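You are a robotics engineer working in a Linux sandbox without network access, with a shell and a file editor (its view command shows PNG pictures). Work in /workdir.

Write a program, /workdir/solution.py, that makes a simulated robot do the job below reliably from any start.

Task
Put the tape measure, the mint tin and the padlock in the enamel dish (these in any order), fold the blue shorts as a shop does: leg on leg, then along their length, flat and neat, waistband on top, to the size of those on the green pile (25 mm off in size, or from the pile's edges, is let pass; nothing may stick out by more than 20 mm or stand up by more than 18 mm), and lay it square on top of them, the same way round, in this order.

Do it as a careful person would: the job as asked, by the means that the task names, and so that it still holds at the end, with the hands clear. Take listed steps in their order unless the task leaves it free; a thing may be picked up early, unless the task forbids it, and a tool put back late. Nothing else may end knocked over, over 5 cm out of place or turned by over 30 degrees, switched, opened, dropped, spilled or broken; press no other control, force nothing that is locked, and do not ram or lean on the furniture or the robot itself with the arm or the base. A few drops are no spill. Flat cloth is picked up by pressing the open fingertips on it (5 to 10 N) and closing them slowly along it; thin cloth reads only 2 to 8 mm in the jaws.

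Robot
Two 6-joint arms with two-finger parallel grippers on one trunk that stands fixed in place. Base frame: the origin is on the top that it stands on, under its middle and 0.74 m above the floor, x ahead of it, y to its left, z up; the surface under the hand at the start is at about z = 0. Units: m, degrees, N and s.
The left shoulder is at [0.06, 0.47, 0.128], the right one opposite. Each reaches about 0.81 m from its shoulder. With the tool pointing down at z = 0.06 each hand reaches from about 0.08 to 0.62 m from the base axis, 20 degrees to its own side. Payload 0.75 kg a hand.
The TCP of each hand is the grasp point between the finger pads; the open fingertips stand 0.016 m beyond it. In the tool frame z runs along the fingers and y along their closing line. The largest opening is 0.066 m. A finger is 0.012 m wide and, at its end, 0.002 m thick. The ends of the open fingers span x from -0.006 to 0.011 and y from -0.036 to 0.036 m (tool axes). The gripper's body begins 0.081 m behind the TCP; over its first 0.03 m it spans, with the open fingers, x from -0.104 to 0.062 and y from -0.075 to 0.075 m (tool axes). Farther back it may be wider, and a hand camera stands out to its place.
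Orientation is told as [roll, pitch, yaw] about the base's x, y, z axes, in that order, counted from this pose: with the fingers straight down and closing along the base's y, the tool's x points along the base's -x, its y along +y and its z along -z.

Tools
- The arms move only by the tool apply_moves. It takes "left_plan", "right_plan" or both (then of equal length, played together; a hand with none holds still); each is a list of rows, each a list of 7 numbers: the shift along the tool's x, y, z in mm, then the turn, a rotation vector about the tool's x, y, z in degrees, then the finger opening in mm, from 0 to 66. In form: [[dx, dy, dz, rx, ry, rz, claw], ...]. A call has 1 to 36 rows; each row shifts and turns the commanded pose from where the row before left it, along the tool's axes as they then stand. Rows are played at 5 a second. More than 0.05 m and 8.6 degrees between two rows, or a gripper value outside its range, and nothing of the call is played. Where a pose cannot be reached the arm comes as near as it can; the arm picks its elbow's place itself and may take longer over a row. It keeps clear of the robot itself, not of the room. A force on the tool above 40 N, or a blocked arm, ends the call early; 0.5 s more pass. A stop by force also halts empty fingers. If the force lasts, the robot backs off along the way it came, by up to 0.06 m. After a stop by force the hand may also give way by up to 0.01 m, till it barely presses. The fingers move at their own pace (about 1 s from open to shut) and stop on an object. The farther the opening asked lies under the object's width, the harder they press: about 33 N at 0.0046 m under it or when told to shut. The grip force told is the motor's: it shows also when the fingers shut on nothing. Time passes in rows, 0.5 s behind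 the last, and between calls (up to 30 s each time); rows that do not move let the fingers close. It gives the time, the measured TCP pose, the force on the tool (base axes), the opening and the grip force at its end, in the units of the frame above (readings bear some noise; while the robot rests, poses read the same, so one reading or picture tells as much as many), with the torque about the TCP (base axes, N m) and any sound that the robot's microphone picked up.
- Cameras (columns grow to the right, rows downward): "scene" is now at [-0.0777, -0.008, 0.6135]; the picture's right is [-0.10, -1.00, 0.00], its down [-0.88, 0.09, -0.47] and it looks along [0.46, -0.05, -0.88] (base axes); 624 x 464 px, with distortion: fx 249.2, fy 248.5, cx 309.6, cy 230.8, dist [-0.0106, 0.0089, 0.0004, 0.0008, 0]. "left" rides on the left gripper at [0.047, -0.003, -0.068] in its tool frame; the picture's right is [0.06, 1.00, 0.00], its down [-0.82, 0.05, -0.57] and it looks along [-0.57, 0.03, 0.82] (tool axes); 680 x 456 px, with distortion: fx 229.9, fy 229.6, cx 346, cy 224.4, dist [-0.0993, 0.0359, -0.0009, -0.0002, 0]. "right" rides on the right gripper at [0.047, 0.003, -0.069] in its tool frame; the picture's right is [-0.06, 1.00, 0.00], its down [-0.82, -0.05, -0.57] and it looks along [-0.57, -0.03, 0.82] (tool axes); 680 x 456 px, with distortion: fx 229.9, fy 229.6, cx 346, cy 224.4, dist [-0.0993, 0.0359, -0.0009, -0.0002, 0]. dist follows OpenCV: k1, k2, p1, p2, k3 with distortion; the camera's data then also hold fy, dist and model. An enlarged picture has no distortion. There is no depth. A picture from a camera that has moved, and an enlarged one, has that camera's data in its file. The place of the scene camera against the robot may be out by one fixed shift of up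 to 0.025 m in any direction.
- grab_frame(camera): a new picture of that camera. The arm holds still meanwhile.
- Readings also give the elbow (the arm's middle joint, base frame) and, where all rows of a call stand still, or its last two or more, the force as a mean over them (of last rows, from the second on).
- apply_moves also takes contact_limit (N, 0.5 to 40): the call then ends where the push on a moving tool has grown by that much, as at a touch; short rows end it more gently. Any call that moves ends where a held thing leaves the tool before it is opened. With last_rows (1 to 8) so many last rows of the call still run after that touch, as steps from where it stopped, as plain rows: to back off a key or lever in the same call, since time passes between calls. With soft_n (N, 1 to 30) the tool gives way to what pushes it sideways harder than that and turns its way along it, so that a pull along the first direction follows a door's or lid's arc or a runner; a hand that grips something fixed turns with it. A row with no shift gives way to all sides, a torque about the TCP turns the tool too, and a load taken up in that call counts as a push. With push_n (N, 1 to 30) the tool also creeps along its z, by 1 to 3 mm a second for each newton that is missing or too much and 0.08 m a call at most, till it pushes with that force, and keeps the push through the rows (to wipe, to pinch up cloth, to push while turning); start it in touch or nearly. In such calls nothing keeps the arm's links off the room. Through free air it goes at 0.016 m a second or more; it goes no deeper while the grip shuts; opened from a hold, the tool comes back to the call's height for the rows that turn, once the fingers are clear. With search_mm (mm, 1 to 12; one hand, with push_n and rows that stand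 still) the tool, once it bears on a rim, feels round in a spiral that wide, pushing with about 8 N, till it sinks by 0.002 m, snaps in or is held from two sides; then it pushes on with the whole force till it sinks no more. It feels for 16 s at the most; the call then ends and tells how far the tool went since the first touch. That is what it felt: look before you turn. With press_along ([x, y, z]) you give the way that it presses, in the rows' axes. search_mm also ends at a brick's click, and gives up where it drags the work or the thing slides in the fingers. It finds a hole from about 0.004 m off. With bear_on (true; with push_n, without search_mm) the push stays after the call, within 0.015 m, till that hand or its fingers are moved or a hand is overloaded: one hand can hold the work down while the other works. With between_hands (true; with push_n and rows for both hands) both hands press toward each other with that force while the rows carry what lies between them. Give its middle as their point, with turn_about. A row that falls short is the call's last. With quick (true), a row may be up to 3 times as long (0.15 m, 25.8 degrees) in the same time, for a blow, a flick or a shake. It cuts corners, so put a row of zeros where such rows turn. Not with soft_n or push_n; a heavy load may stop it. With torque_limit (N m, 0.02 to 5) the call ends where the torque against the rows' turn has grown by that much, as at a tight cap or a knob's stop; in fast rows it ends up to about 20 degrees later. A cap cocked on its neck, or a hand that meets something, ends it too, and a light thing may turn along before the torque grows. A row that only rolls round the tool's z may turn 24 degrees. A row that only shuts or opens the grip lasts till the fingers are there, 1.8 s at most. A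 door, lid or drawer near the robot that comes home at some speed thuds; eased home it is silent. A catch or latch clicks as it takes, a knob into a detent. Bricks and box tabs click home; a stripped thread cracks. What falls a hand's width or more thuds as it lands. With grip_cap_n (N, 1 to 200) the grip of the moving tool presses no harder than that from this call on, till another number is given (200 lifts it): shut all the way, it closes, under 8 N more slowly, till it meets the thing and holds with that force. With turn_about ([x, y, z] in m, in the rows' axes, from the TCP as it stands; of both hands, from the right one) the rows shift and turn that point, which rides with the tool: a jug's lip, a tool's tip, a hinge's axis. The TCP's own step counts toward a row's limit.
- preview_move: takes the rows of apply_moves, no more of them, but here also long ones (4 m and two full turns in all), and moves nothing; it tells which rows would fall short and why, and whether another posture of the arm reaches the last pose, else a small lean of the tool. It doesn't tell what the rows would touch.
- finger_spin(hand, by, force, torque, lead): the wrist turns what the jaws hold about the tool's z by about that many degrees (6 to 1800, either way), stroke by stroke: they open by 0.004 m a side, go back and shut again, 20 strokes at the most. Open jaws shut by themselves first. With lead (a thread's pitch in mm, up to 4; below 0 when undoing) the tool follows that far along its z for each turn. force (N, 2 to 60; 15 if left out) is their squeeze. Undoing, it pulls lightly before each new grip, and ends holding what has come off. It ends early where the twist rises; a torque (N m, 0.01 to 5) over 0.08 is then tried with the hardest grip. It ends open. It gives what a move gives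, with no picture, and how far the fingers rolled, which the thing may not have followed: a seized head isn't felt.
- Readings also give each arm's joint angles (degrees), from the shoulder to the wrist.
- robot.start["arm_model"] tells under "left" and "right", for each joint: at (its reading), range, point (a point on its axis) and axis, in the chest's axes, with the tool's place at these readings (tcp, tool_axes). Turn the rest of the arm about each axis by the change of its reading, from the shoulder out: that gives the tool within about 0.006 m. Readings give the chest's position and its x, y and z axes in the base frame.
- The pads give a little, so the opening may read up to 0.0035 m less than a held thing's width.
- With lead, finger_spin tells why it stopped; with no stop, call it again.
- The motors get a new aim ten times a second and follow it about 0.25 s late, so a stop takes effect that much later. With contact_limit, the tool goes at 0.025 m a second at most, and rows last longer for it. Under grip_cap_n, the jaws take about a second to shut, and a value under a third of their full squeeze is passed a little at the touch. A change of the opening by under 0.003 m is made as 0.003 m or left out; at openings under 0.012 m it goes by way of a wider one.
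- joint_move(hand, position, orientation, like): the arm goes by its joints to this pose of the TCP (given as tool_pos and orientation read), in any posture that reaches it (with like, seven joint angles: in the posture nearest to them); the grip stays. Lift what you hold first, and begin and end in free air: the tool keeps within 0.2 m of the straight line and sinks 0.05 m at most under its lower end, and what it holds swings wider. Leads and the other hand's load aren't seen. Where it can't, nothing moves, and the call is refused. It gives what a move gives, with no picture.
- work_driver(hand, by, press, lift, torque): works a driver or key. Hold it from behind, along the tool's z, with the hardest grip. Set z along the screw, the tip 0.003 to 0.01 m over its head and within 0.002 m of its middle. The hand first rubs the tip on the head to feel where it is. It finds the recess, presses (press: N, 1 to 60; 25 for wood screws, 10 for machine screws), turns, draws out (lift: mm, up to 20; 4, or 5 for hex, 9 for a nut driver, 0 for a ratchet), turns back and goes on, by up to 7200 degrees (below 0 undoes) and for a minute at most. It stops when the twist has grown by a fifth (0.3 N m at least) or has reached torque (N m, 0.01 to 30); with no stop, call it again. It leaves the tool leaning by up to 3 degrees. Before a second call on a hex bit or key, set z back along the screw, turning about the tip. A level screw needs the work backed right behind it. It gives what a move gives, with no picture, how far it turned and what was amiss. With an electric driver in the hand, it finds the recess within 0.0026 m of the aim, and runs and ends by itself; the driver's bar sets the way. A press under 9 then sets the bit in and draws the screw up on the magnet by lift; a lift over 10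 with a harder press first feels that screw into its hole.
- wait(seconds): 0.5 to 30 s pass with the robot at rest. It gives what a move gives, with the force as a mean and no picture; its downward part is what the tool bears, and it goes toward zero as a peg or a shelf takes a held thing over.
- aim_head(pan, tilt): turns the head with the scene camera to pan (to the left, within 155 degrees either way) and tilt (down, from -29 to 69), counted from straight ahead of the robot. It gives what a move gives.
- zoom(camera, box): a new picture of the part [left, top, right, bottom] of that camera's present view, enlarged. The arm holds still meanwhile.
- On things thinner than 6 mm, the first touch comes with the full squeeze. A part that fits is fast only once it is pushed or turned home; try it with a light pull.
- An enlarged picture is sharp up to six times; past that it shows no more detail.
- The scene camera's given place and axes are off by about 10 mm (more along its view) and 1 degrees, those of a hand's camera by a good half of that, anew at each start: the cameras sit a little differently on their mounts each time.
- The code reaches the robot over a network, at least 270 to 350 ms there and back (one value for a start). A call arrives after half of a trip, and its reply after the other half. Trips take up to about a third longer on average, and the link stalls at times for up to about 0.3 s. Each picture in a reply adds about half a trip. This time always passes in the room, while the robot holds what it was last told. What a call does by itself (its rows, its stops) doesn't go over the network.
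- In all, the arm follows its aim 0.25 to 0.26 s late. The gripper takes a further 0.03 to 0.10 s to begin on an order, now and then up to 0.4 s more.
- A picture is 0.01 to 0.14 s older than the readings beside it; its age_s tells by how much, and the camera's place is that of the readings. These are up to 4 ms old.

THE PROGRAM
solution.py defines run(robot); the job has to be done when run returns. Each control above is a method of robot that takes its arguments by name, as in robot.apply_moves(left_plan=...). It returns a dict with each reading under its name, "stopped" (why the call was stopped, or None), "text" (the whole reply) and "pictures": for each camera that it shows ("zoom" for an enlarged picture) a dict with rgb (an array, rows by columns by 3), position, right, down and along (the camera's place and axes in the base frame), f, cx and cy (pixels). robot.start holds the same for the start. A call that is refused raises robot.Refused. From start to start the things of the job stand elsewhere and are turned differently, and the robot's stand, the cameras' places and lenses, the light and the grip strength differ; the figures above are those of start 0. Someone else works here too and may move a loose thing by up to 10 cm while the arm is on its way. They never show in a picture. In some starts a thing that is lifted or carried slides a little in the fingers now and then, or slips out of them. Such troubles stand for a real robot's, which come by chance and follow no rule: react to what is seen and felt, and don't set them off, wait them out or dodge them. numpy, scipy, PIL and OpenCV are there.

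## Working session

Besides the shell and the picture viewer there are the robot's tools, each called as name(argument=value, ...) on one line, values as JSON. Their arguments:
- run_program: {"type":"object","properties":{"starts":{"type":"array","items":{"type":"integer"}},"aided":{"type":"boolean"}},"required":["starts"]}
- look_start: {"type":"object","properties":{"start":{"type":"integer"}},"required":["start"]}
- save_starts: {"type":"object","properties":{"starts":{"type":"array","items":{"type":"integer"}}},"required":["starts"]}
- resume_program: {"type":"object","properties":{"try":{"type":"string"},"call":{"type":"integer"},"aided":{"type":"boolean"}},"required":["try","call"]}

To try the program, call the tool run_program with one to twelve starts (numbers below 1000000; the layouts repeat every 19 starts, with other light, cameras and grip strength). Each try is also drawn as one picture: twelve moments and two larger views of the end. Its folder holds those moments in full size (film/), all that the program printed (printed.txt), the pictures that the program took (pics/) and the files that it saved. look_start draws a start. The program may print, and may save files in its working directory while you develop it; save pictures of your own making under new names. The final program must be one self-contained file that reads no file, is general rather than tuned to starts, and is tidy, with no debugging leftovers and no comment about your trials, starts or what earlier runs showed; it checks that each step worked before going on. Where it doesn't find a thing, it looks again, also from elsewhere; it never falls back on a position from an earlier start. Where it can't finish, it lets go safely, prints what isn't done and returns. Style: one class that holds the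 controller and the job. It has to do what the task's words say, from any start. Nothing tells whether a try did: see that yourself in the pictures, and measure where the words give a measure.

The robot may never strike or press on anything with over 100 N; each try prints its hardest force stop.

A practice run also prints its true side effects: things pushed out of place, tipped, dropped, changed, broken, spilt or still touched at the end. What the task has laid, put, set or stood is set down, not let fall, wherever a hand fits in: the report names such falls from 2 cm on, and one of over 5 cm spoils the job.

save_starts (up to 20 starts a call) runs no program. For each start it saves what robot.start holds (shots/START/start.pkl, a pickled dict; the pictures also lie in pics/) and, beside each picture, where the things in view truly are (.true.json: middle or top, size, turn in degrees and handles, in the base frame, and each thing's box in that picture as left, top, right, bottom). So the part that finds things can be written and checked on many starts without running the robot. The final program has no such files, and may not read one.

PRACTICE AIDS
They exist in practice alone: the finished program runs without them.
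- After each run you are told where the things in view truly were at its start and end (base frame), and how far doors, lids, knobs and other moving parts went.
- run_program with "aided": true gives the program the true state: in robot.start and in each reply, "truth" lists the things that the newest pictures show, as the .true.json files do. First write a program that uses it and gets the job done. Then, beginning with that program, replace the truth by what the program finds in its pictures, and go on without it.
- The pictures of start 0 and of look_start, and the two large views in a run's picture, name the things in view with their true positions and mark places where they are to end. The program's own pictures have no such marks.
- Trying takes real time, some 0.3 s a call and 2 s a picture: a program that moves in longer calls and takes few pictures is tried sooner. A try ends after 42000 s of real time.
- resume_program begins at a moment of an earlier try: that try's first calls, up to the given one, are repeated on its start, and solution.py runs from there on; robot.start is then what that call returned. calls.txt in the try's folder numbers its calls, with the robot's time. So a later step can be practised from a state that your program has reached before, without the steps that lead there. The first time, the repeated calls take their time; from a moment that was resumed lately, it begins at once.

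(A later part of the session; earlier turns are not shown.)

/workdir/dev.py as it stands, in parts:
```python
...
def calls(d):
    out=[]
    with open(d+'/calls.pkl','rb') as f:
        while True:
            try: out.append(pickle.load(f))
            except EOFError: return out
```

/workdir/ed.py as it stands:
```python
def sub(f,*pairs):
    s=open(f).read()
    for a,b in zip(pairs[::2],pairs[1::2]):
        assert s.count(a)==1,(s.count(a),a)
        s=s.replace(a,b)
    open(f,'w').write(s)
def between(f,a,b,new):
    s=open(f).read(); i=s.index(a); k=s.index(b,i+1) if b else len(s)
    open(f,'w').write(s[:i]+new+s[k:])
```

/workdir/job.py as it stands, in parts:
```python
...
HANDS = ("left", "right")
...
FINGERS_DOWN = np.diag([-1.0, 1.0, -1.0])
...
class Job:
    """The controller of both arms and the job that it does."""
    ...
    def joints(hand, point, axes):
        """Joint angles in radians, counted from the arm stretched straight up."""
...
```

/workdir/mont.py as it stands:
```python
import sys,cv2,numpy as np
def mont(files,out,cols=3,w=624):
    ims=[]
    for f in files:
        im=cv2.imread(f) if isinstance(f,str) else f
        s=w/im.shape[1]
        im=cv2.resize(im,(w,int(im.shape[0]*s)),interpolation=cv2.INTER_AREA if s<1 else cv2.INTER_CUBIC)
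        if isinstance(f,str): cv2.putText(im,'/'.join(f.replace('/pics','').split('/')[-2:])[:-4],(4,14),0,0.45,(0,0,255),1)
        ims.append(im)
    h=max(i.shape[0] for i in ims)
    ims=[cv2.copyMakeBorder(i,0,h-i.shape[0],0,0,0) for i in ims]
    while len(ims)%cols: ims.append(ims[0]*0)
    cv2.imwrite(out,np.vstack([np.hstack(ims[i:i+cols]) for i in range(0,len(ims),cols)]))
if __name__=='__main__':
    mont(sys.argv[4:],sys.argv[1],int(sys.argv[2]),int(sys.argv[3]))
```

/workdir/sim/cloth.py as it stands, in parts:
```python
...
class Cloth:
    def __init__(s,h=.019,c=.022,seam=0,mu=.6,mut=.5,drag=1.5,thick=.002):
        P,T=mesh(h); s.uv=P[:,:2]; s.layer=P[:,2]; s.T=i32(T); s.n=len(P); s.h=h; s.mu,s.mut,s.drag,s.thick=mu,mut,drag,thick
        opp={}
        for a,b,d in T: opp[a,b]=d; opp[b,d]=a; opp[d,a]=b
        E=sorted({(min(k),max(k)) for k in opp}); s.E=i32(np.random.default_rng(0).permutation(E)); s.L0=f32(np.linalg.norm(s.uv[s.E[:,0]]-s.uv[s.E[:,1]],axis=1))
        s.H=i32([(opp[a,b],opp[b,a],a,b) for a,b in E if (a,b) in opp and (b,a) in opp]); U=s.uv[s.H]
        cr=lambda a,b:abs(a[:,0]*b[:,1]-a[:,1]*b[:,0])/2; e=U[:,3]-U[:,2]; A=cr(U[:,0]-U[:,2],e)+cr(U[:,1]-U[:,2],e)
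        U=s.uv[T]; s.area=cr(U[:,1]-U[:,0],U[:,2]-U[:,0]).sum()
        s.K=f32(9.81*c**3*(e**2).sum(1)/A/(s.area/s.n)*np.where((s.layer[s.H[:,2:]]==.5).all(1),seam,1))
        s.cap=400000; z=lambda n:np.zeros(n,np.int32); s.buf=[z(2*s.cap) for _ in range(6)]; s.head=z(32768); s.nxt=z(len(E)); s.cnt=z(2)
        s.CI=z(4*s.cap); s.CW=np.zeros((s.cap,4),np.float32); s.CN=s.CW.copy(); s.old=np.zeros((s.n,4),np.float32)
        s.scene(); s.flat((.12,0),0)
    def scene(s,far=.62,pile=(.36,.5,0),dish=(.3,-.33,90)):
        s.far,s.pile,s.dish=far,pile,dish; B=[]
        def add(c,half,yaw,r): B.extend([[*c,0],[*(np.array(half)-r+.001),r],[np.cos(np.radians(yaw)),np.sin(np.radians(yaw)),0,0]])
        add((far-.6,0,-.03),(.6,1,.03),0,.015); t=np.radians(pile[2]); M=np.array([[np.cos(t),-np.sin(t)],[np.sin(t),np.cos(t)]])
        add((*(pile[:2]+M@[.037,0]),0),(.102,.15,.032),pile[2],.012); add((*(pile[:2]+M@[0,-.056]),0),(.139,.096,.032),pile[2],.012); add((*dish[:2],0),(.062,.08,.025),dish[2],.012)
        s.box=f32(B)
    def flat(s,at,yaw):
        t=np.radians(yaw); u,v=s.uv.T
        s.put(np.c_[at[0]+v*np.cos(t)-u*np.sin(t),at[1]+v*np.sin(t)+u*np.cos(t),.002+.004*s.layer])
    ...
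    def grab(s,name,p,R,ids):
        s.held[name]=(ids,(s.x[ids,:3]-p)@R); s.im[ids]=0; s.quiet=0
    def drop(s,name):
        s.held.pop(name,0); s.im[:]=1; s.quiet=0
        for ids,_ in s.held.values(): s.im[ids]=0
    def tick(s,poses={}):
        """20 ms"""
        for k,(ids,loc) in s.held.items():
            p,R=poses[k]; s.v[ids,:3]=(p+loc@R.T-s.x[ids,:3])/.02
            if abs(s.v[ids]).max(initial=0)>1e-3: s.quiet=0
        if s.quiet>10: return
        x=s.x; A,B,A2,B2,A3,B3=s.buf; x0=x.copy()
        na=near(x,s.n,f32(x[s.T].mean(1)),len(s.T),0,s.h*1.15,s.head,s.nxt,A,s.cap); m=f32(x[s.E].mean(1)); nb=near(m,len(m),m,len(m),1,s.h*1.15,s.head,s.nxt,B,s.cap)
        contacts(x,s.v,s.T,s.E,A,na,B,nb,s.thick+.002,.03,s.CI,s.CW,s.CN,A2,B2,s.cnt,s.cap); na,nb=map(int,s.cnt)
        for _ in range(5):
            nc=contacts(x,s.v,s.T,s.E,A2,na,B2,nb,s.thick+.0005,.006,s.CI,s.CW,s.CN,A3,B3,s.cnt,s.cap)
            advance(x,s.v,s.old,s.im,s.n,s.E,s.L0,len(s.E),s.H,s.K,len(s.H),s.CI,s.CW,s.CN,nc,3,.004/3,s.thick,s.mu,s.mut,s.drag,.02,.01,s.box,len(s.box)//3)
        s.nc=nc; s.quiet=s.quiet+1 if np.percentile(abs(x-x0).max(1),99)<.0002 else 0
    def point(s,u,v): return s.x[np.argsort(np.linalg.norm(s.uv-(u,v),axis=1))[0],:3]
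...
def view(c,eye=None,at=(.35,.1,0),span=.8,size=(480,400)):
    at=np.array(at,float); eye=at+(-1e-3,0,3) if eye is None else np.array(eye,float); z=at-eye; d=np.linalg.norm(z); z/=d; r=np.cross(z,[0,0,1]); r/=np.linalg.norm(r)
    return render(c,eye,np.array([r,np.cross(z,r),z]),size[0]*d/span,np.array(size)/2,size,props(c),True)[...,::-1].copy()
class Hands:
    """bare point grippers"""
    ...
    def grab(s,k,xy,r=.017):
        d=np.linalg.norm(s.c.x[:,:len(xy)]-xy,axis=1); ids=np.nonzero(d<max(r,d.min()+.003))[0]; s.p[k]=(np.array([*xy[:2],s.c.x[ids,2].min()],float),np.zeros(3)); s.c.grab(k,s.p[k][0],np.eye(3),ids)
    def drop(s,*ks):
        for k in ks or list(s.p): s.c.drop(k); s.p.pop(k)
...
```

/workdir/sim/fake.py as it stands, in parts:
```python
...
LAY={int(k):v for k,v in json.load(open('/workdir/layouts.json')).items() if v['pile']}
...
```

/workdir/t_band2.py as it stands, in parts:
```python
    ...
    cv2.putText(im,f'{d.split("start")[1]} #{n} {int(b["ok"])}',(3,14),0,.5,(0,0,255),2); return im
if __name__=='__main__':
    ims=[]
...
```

View /workdir/v/a.png

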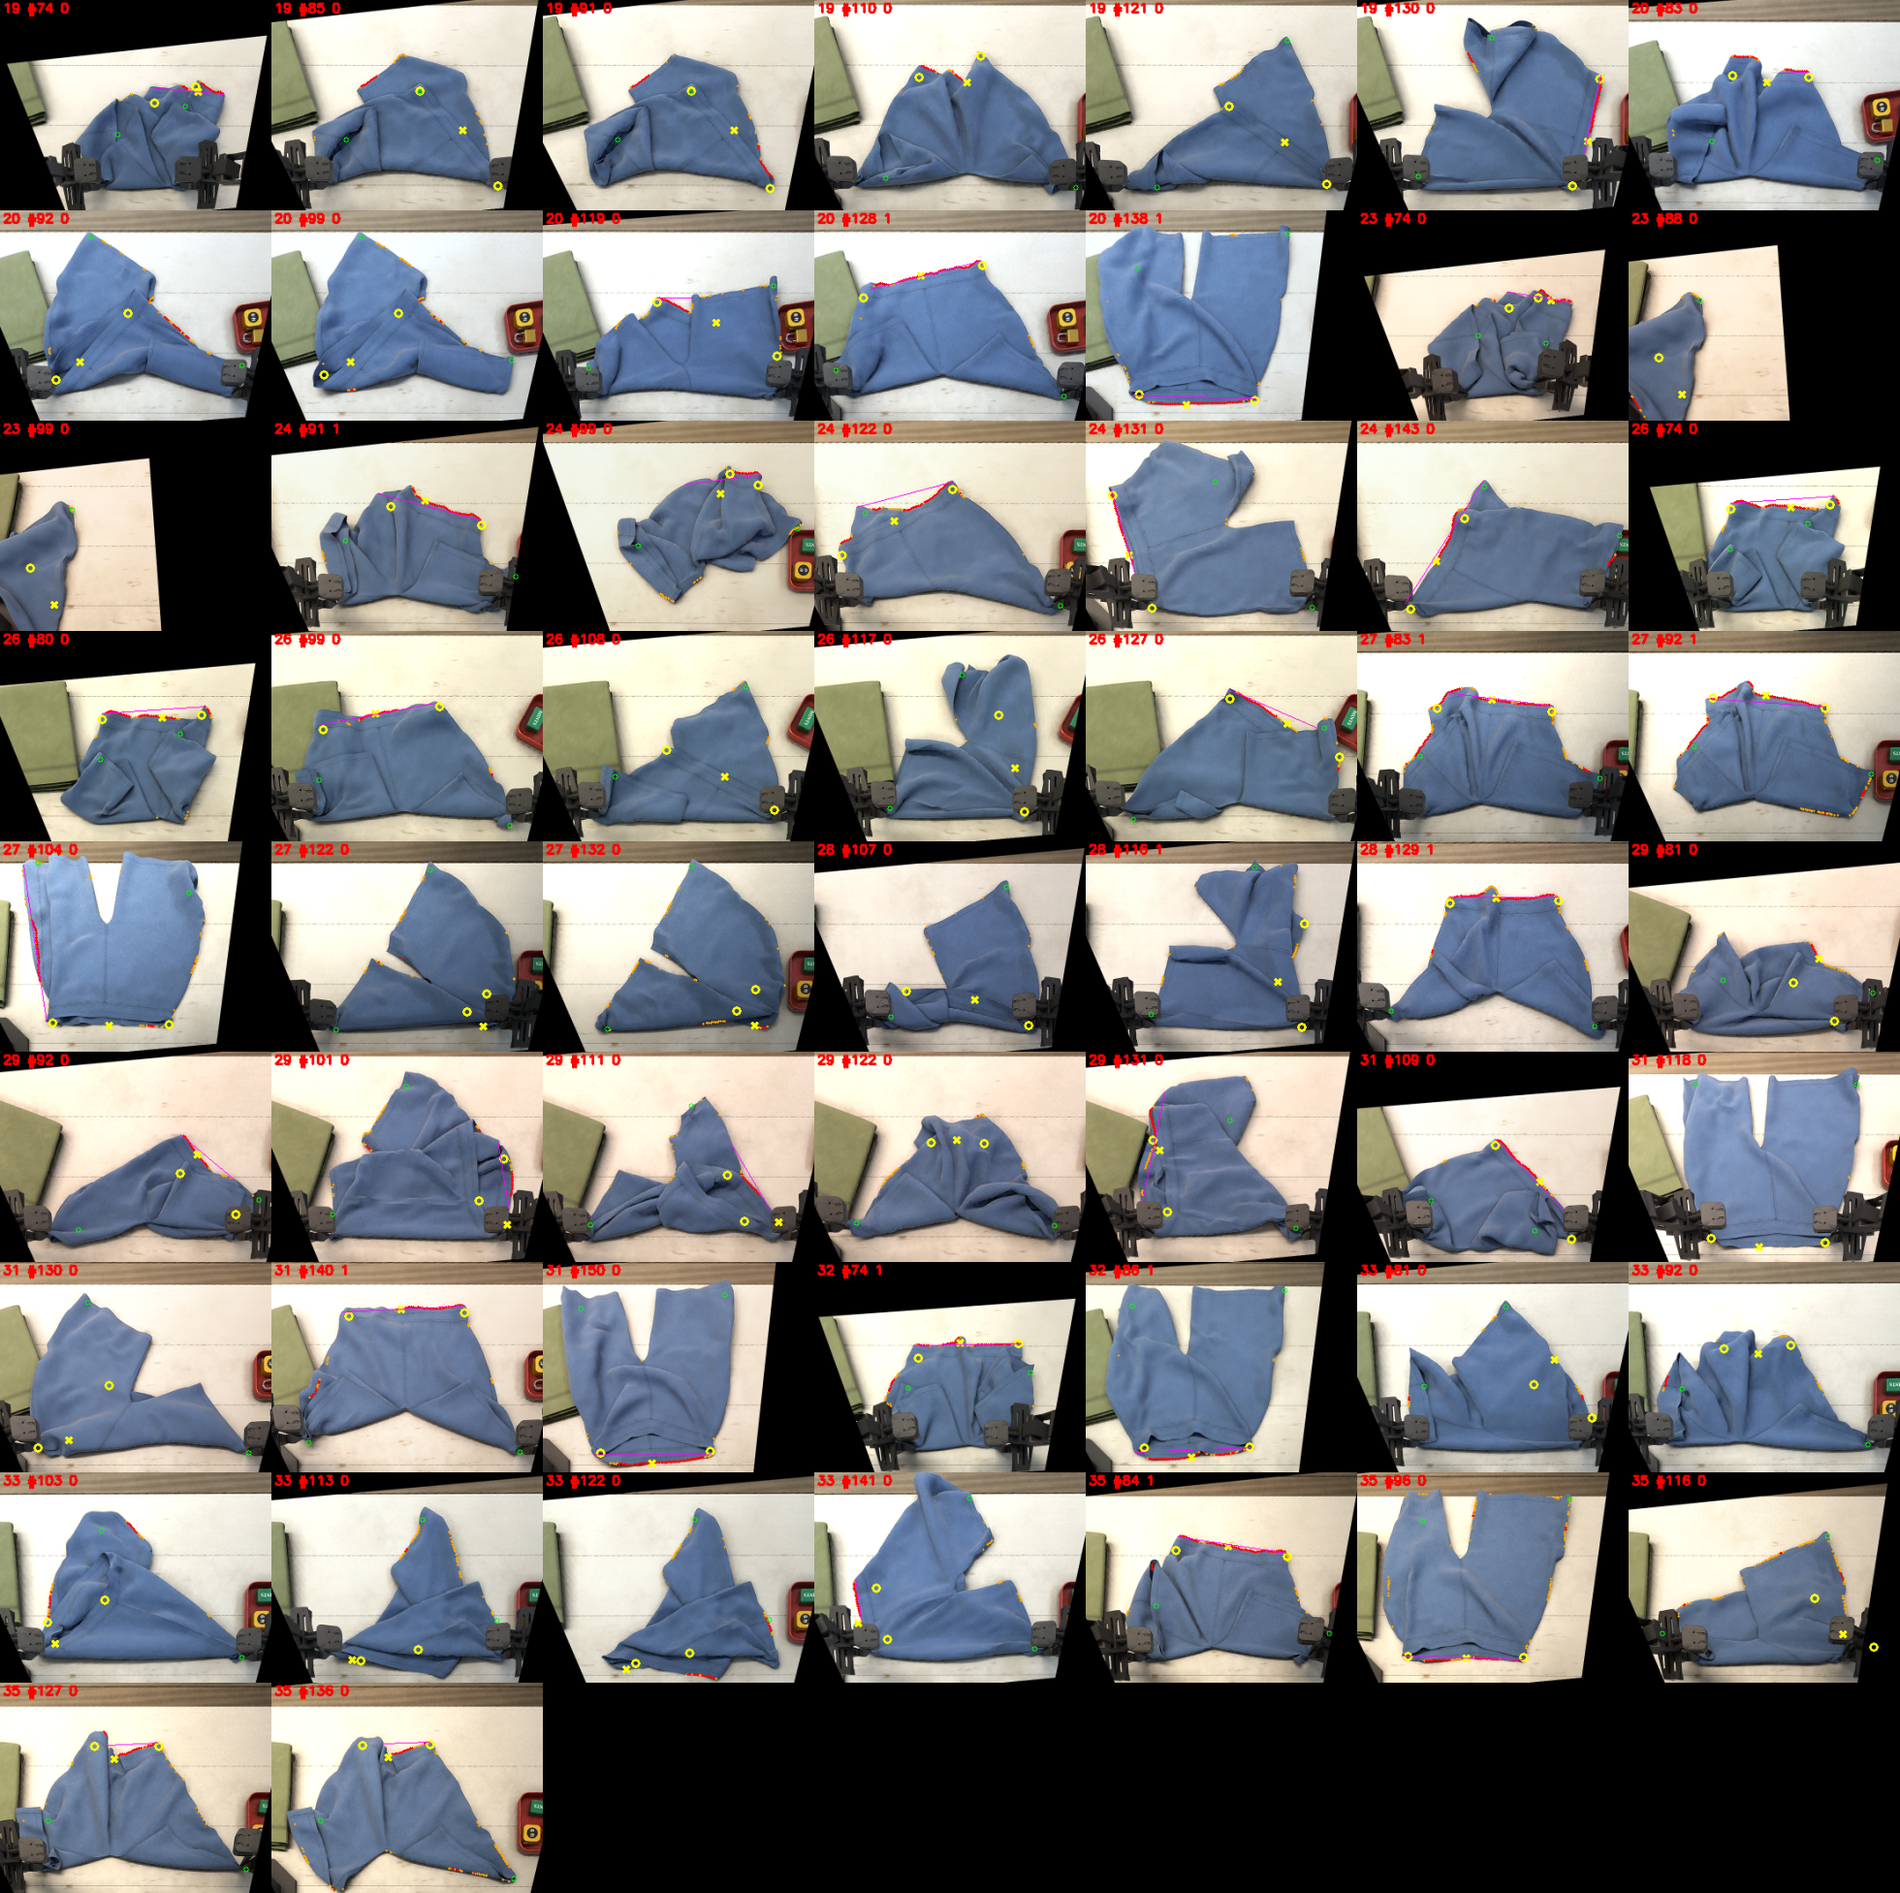

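```bash
cd /workdir; f(){ awk -v a=$2 -v b=$3 '/^#/{n=substr($1,2)+0} n>=a&&n<=b' runs/011_start$1/log.txt | grep -v "png\|oracle\|area\|find_w" | cut -c1-150; }; f 23 77 86; echo; f 28 72 79; echo; f 24 94 96; echo; f 20 86 89
```

```text
#77 124.5|1466 pinch r p=[ 0.408 -0.07   0.021] e=[-6. -1.  1.] F=[0.3, 0.6, 10.8] w=40.2 
#78 132.0|1698 pinch r p=[ 0.406 -0.069  0.021] e=[-8.  0.  1.] F=[-1.5, -1.3, 7.2] w=3.9 
#79 135.8|1779 carry l p=[0.389 0.206 0.516] e=[ -1.  -3. -14.] F=[-3.2, 0.8, -6.8] w=0.8 
#79 135.8|1779 carry r p=[ 0.385 -0.125  0.523] e=[-6.  6. -5.] F=[-3.4, -3.4, -7.4] w=3.5 
#81 137.5|1814 carry l p=[0.394 0.233 0.517] e=[  4.  -7. -13.] F=[2.8, -4.1, 5.1] w=0.8 
#81 137.5|1814 carry r p=[ 0.392 -0.15   0.517] e=[  2.  13. -12.] F=[-0.1, 1.5, -3.4] w=3.5 
#83 139.1|1852 carry l p=[0.391 0.259 0.519] e=[  1.  -7. -11.] F=[-1.5, 0.3, -6.5] w=0.8 
#83 139.1|1852 carry r p=[ 0.393 -0.176  0.519] e=[  3.  13. -10.] F=[-0.2, 1.7, -3.4] w=3.5 
  > hang [] (0.46768084811015376, 0.35100000000000003)
#85 145.5|1988 carry l p=[0.131 0.278 0.029] e=[-3. -0.  1.] F=[0.3, -2.7, 2.3] w=0.6 
#85 145.5|1988 carry r p=[ 0.132 -0.2    0.034] e=[-2. -3.  6.] F=[1.4, 2.4, 1.8] w=3.5 
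#86 157.2|2229 park l p=[0.218 0.654 0.231] e=[-2. -6. -9.] F=[-1.4, -3.5, -4.3] w=0.6 
#86 157.2|2229 park r p=[ 0.296 -0.519  0.304] e=[-4.  1.  4.] F=[-2.2, 1.1, -2.6] w=30.6 

#72 105.6|584 pinch l p=[0.35  0.216 0.025] e=[ 2. -6. -0.] F=[-0.5, -1.9, 6.1] w=1.9 
#72 105.6|584 pinch r p=[0.348 0.02  0.028] e=[1. 5. 3.] F=[-1.2, 0.2, 6.4] w=8.2 
#73 110.2|860 carry l p=[0.385 0.147 0.519] e=[-6.  2. -9.] F=[-2.8, 0.5, -5.8] w=1.5 
#73 110.2|860 carry r p=[ 0.386 -0.063  0.512] e=[ -4.   4. -15.] F=[-3.4, -3.2, -6.9] w=5.3 
#75 111.8|933 carry l p=[0.38  0.163 0.52 ] e=[-10.  -7. -10.] F=[-3.5, -2.4, -7.1] w=1.5 
#75 111.8|933 carry r p=[ 0.385 -0.076  0.507] e=[ -5.  16. -20.] F=[3.6, 10.0, 4.0] w=4.2 
  > hang [] (0.2923397876102103, 0.393)
#77 116.7|1127 carry l p=[0.45  0.192 0.322] e=[316.   2. 294.] F=[1.5, -0.4, 0.4] w=0.0 stopped in row 15 (left hand): the held thing left the tool; 
#77 116.7|1127 carry r p=[ 0.45  -0.112  0.312] e=[316.  -1. 285.] F=[-0.7, -0.4, -1.7] w=3.6 stopped in row 15 (left hand): the held thing left the t
#78 122.0|1252 park l p=[0.219 0.656 0.233] e=[-1. -4. -7.] F=[-1.7, -1.7, -2.4] w=0.0 
#79 127.1|1353 carry r p=[ 0.189 -0.106  0.72 ] e=[-6. -1. -6.] F=[-0.3, -2.0, -7.6] w=3.6 

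#94 173.9|2120 pinch l p=[0.444 0.141 0.021] e=[7. 6. 1.] F=[0.4, -0.8, 1.9] w=35.6 
#94 173.9|2120 pinch r p=[ 0.369 -0.132  0.016] e=[ 2.  2. -3.] F=[-1.2, -0.4, 4.0] w=36.6 
#95 176.4|2165 pinch l p=[0.438 0.142 0.018] e=[ 0.  6. -1.] F=[-1.4, 0.4, 2.6] w=10.2 stopped in row 5 (right hand): the held thing left the tool; th
#95 176.4|2165 pinch r p=[ 0.369 -0.128  0.017] e=[ 2.  6. -2.] F=[0.4, 0.9, 2.1] w=10.9 stopped in row 5 (right hand): the held thing left the tool; 
#96 180.4|2244 carry l p=[0.391 0.179 0.512] e=[  0.   3. -17.] F=[1.4, -0.1, 1.7] w=0.0 stopped in row 13 (right hand): the held thing left the tool;
#96 180.4|2244 carry r p=[ 0.384 -0.099  0.509] e=[ -7.  -2. -19.] F=[1.7, 1.2, 2.5] w=0.3 stopped in row 13 (right hand): the held thing left the too

#86 152.6|1811 pinch l p=[0.478 0.13  0.017] e=[-3. -3. -3.] F=[1.7, -1.0, 10.7] w=40.6 
#87 155.1|1878 pinch l p=[0.475 0.13  0.017] e=[-6. -4. -3.] F=[-1.1, 3.2, 1.4] w=11.7 stopped in row 5 (left hand): the held thing left the tool; the
#88 159.0|1958 carry l p=[0.386 0.29  0.532] e=[-4.  9.  2.] F=[-3.2, 0.2, -6.9] w=2.3 
#88 159.0|1958 carry r p=[ 0.392 -0.202  0.519] e=[  2.   2. -11.] F=[-3.3, -1.3, -7.0] w=2.0 
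  > hang [] (0.500532508510644, 0.46499999999999997)
```

```bash
cd /workdir && export OMP_NUM_THREADS=1 && cat > t_fric.py <<'E'
from dev import *
import glob
rows=[]
for d in sorted(glob.glob('runs/011_*')):
  C=calls(d)
  for h in HANDS:
    aim=C[0]['aim'][h]; hist=[Job.joints(h,*aim)]; pushes=0
    for c in C:
        if h+'_plan' not in c['kw']: continue
        r=c['reply']; p,R=c['aim'][h]; seq=[]
        for row in c['kw'][h+'_plan'][::-1]:
            seq.append(Job.joints(h,p,R)); R=R@Rot.from_rotvec(row[3:6],degrees=True).as_matrix().T; p=p-R@row[:3]/1000
        hist+=seq[::-1]
        if 'push_n' in c['kw']: pushes+=1
        if r['stopped'] or 'out of reach' in r['text'] or pushes: break
        P=np.array(r[h+'_tool_pos']); M=Rot.from_euler('xyz',r[h+'_orientation'],degrees=True).as_matrix()@FINGERS_DOWN
        if P[2]<.03: continue
        rows.append(dict(s=d[-2:],h=h,hist=np.degrees(hist),q=np.degrees(Job.joints(h,P,M)),e=P-c['aim'][h][0],n=len(seq)))
pickle.dump(rows,open('v/fric.pkl','wb'))
def play(hist,a):
    q=hist[0]
    for c in hist: q=min(max(q,c-a),c+a)
    return q
print(len(rows),'pos err rms',np.sqrt((np.array([r['e'] for r in rows])**2).mean(0))*1000)
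for j in range(6):
    e=np.array([r['q'][j]-r['hist'][-1,j] for r in rows]); best=[]
    for a in np.arange(0,2.5,.05):
        res=np.array([r['q'][j]-play(r['hist'][-80:,j],a) for r in rows]); best.append((res.std(),a,res.mean()))
    print(j,'raw',e.mean().round(2),e.std().round(2),'fit',np.round(min(best),2))
    if j<3:
        out=[]
        for s in sorted({r['s'] for r in rows}):
            R=[r for r in rows if r['s']==s and r['h']=='right']
            out.append(np.round(min((np.std([r['q'][j]-play(r['hist'][-80:,j],a) for r in R]),a) for a in np.arange(0,2.5,.05)),2).tolist())
        print('   ',out)
E
python3 t_fric.py
```

```text
312 pos err rms [2.4552 2.1192 3.7733]
0 raw -0.04 0.37 fit [ 0.35  0.15 -0.02]
    [[0.24, 0.15], [0.29, 0.05], [0.26, 0.2], [0.24, 0.0], [0.22, 0.15], [0.1, 0.05], [0.35, 0.1], [0.35, 0.2], [0.24, 0.35], [0.25, 0.15], [0.33, 0.15], [0.27, 0.2]]
1 raw 0.17 0.56 fit [0.38 0.5  0.26]
    [[0.32, 0.35], [0.19, 0.5], [0.29, 0.4], [0.3, 0.45], [0.32, 0.4], [0.27, 0.35], [0.34, 0.45], [0.64, 0.5], [0.29, 0.65], [0.23, 0.45], [0.21, 0.5], [0.23, 0.45]]
2 raw -0.18 0.73 fit [0.47 0.6  0.08]
    [[0.4, 0.55], [0.43, 0.65], [0.41, 0.45], [0.37, 0.55], [0.58, 0.5], [0.38, 0.75], [0.35, 0.8], [0.5, 0.65], [0.38, 0.75], [0.29, 0.55], [0.24, 0.55], [0.24, 0.75]]
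3 raw 0.07 0.68 fit [0.68 0.   0.07]
4 raw 0.18 0.44 fit [0.36 0.25 0.06]
5 raw -0.12 0.64 fit [ 0.57  0.3  -0.1 ]
```

```bash
cd /workdir
cd sim && export OMP_NUM_THREADS=1 OPENBLAS_NUM_THREADS=1 && cat > e1.py <<'E'
from fake import *
from multiprocessing import Pool
def start(layout,seed,**kw):
    g=np.random.default_rng(seed); L=LAY[layout]; c=Cloth(**kw); c.scene(.9,(5,5,0),(5,-5,0)); c.flat((.52,.02),180); H=Hands(c)
    H.grab('l',c.point(-.172+g.normal(0,.004),.02)[:2],.015); H.grab('r',c.point(.172+g.normal(0,.004),.02)[:2],.015); S=H.p['l'][0][1]-H.p['r'][0][1]
    def go(x,z,lane=0,span=S,v=.22,T=0): H.go(v,T,l=(x,lane+span/2,z),r=(x,lane-span/2,z))
    go(.4,.52,0,.29); go(.4,.52,0,.29,T=1); c.scene(L['far'] or .605,tuple(L['pile']),tuple(L['dish'])); go(.4,.52,0,T=1); go(.4,.52,0,T=1)
    return c,H,go,S
def run(a):
    layout,seed,mode,lane=a; c,H,go,S=start(layout,seed); F=c.far; ims=[]
    front=lambda:ims.append(view(c,(-.08,0,.61),(.45,.05,.15),.9,(400,300))); front()
    if mode=='plain':
        for x,z in[(.62,.495),(.57,.455),(.49,.425)]: go(x,z,lane)
        front(); go(.225,.1,lane); go(.135,.008,lane)
    if mode in('edge','up'):
        go(F+.05,.45); go(F+.06,.2,lane/2); go(F+.04,.03,lane); go(F-.04,.04,lane)
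        if mode=='edge': go(.4,.045,lane); front(); go(.18,.045,lane)
        else: go(F-.2,.15,lane); front(); go(.25,.2,lane); go(.17,.1,lane)
        go(.135,.008,lane)
    H.drop(); H.go(T=1); ims.append(view(c,at=(.36,.1,0),span=.85,size=(400,300))); cv2.putText(ims[0],str(a),(3,14),0,.5,(0,0,255),1); return ims
if __name__=='__main__':
    mont(sum(Pool(2).map(run,[(l,l,m,.12) for l in(9,13,4) for m in('plain','edge','up')][:8],1),[]),'/workdir/v/a.png',6,320)
E
time python3 e1.py
```

```text
real	0m41.117s
user	1m19.933s
sys	0m0.310s
```

View /workdir/v/a.png

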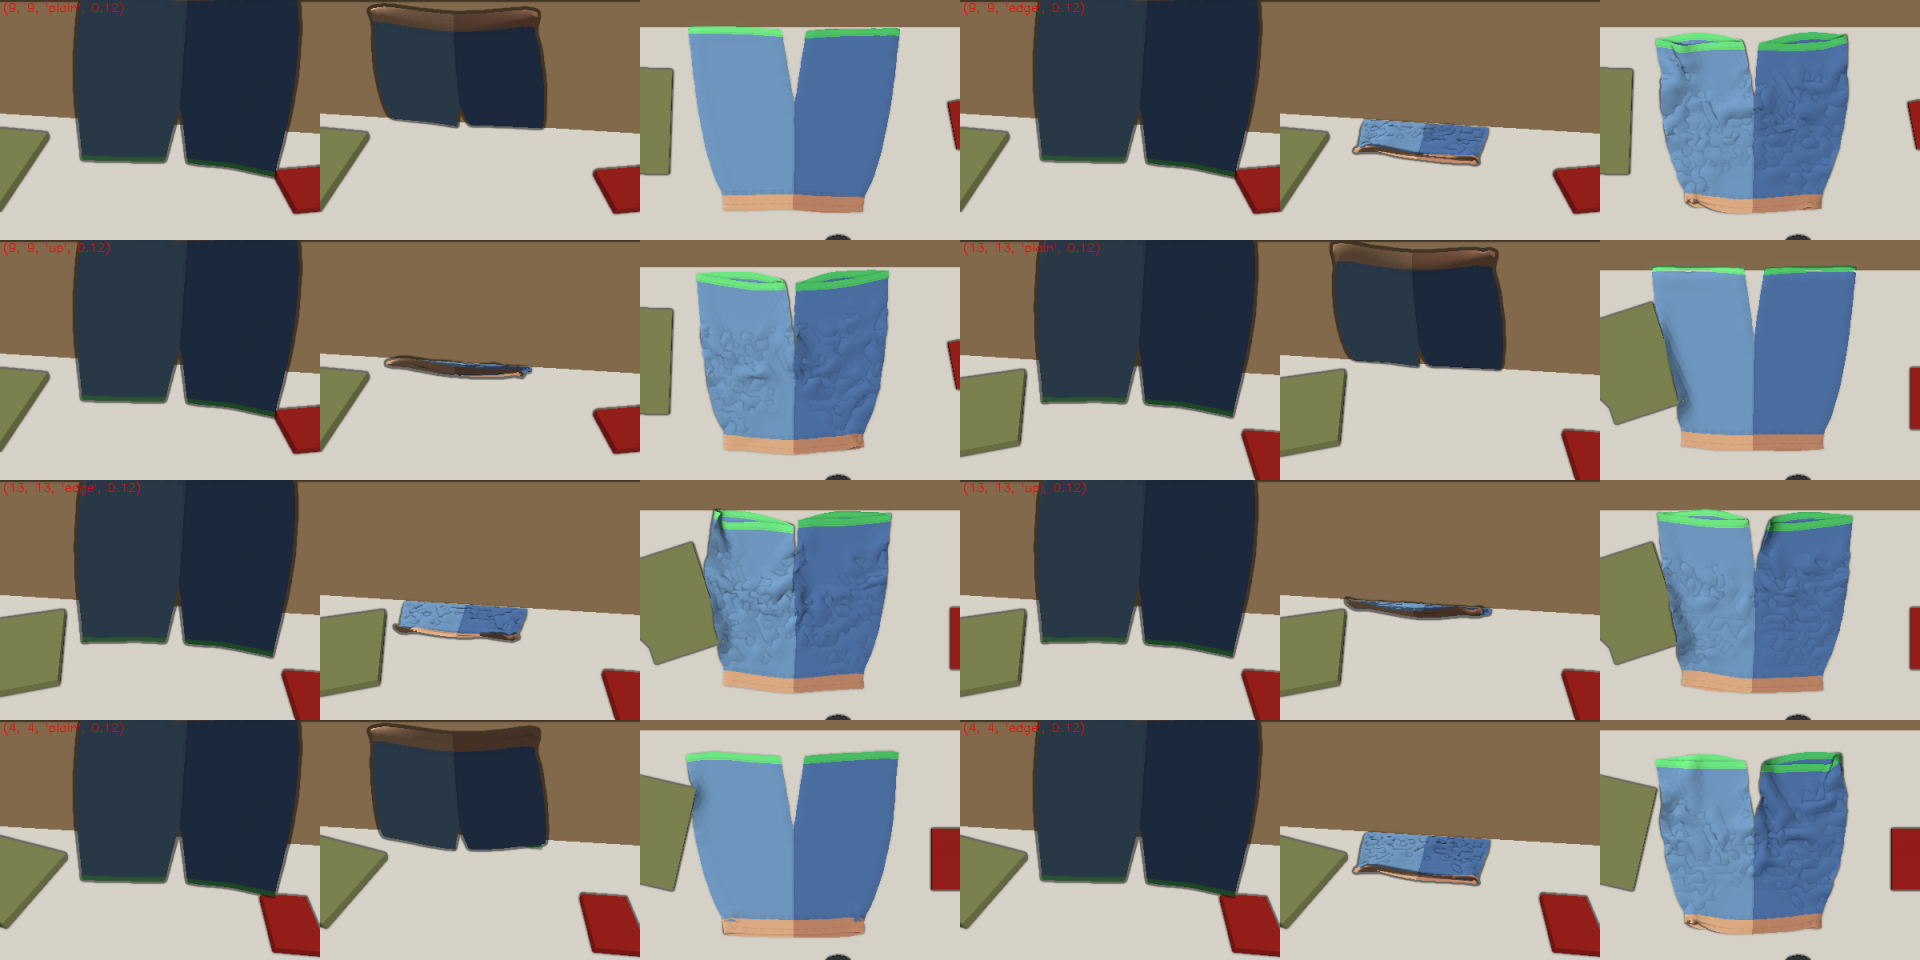

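```bash
cd /workdir/sim && export OMP_NUM_THREADS=1 OPENBLAS_NUM_THREADS=1 && python3 - <<'E'
import sys; sys.path.insert(0,'..')
from ed import *
sub('cloth.py',"drag=1.5,thick=.002):","drag=1.5,thick=.002,soft=.02,sub=3):\n        s.soft,s.sub=soft,sub","nc,3,.004/3,s.thick,s.mu,s.mut,s.drag,.02,","nc,s.sub,.004/s.sub,s.thick,s.mu,s.mut,s.drag,s.soft,")
E
cat > e2.py <<'E'
from fake import *
from multiprocessing import Pool
def run(a):
    kw,slack=a; L=LAY[9]; c=Cloth(**kw); c.scene(.9,(5,5,0),(5,-5,0)); c.flat((.52,.02),180); H=Hands(c); ims=[]
    H.grab('l',c.point(-.172,.02)[:2],.015); H.grab('r',c.point(.172,.02)[:2],.015); S=H.p['l'][0][1]-H.p['r'][0][1]-slack
    def go(x,z,lane=0,span=S,v=.22,T=0): H.go(v,T,l=(x,lane+span/2,z,0,-90),r=(x,lane-span/2,z,0,-90))
    go(.4,.52,0,.29); go(.4,.52,0,.29,T=1); c.scene(L['far'],tuple(L['pile']),tuple(L['dish'])); go(.4,.52,0,T=1); go(.4,.52,0,T=1)
    ims.append(np.clip(view(c,(-.08,0,.61),(.4,0,.3),.85,(400,300))*1.7,0,255).astype(np.uint8))
    for x,z in[(.62,.495),(.57,.455),(.49,.425),(.225,.1),(.135,.012)]: go(x,z,.1)
    H.drop(); H.go(T=1); ims.append(view(c,at=(.36,.1,0),span=.85,size=(400,300))); cv2.putText(ims[0],str(a),(3,14),0,.55,(0,0,255),1); return ims
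if __name__=='__main__':
    mont(sum(Pool(2).map(run,[(kw,s) for kw in(dict(soft=.3,sub=5,c=.016),dict(soft=1,sub=6,c=.016),dict(soft=.1,sub=6,c=.02)) for s in(.05,0)],1),[]),'/workdir/v/a.png',4,360)
E
time python3 e2.py
```

```text
real	0m35.926s
user	1m10.331s
sys	0m0.220s
```

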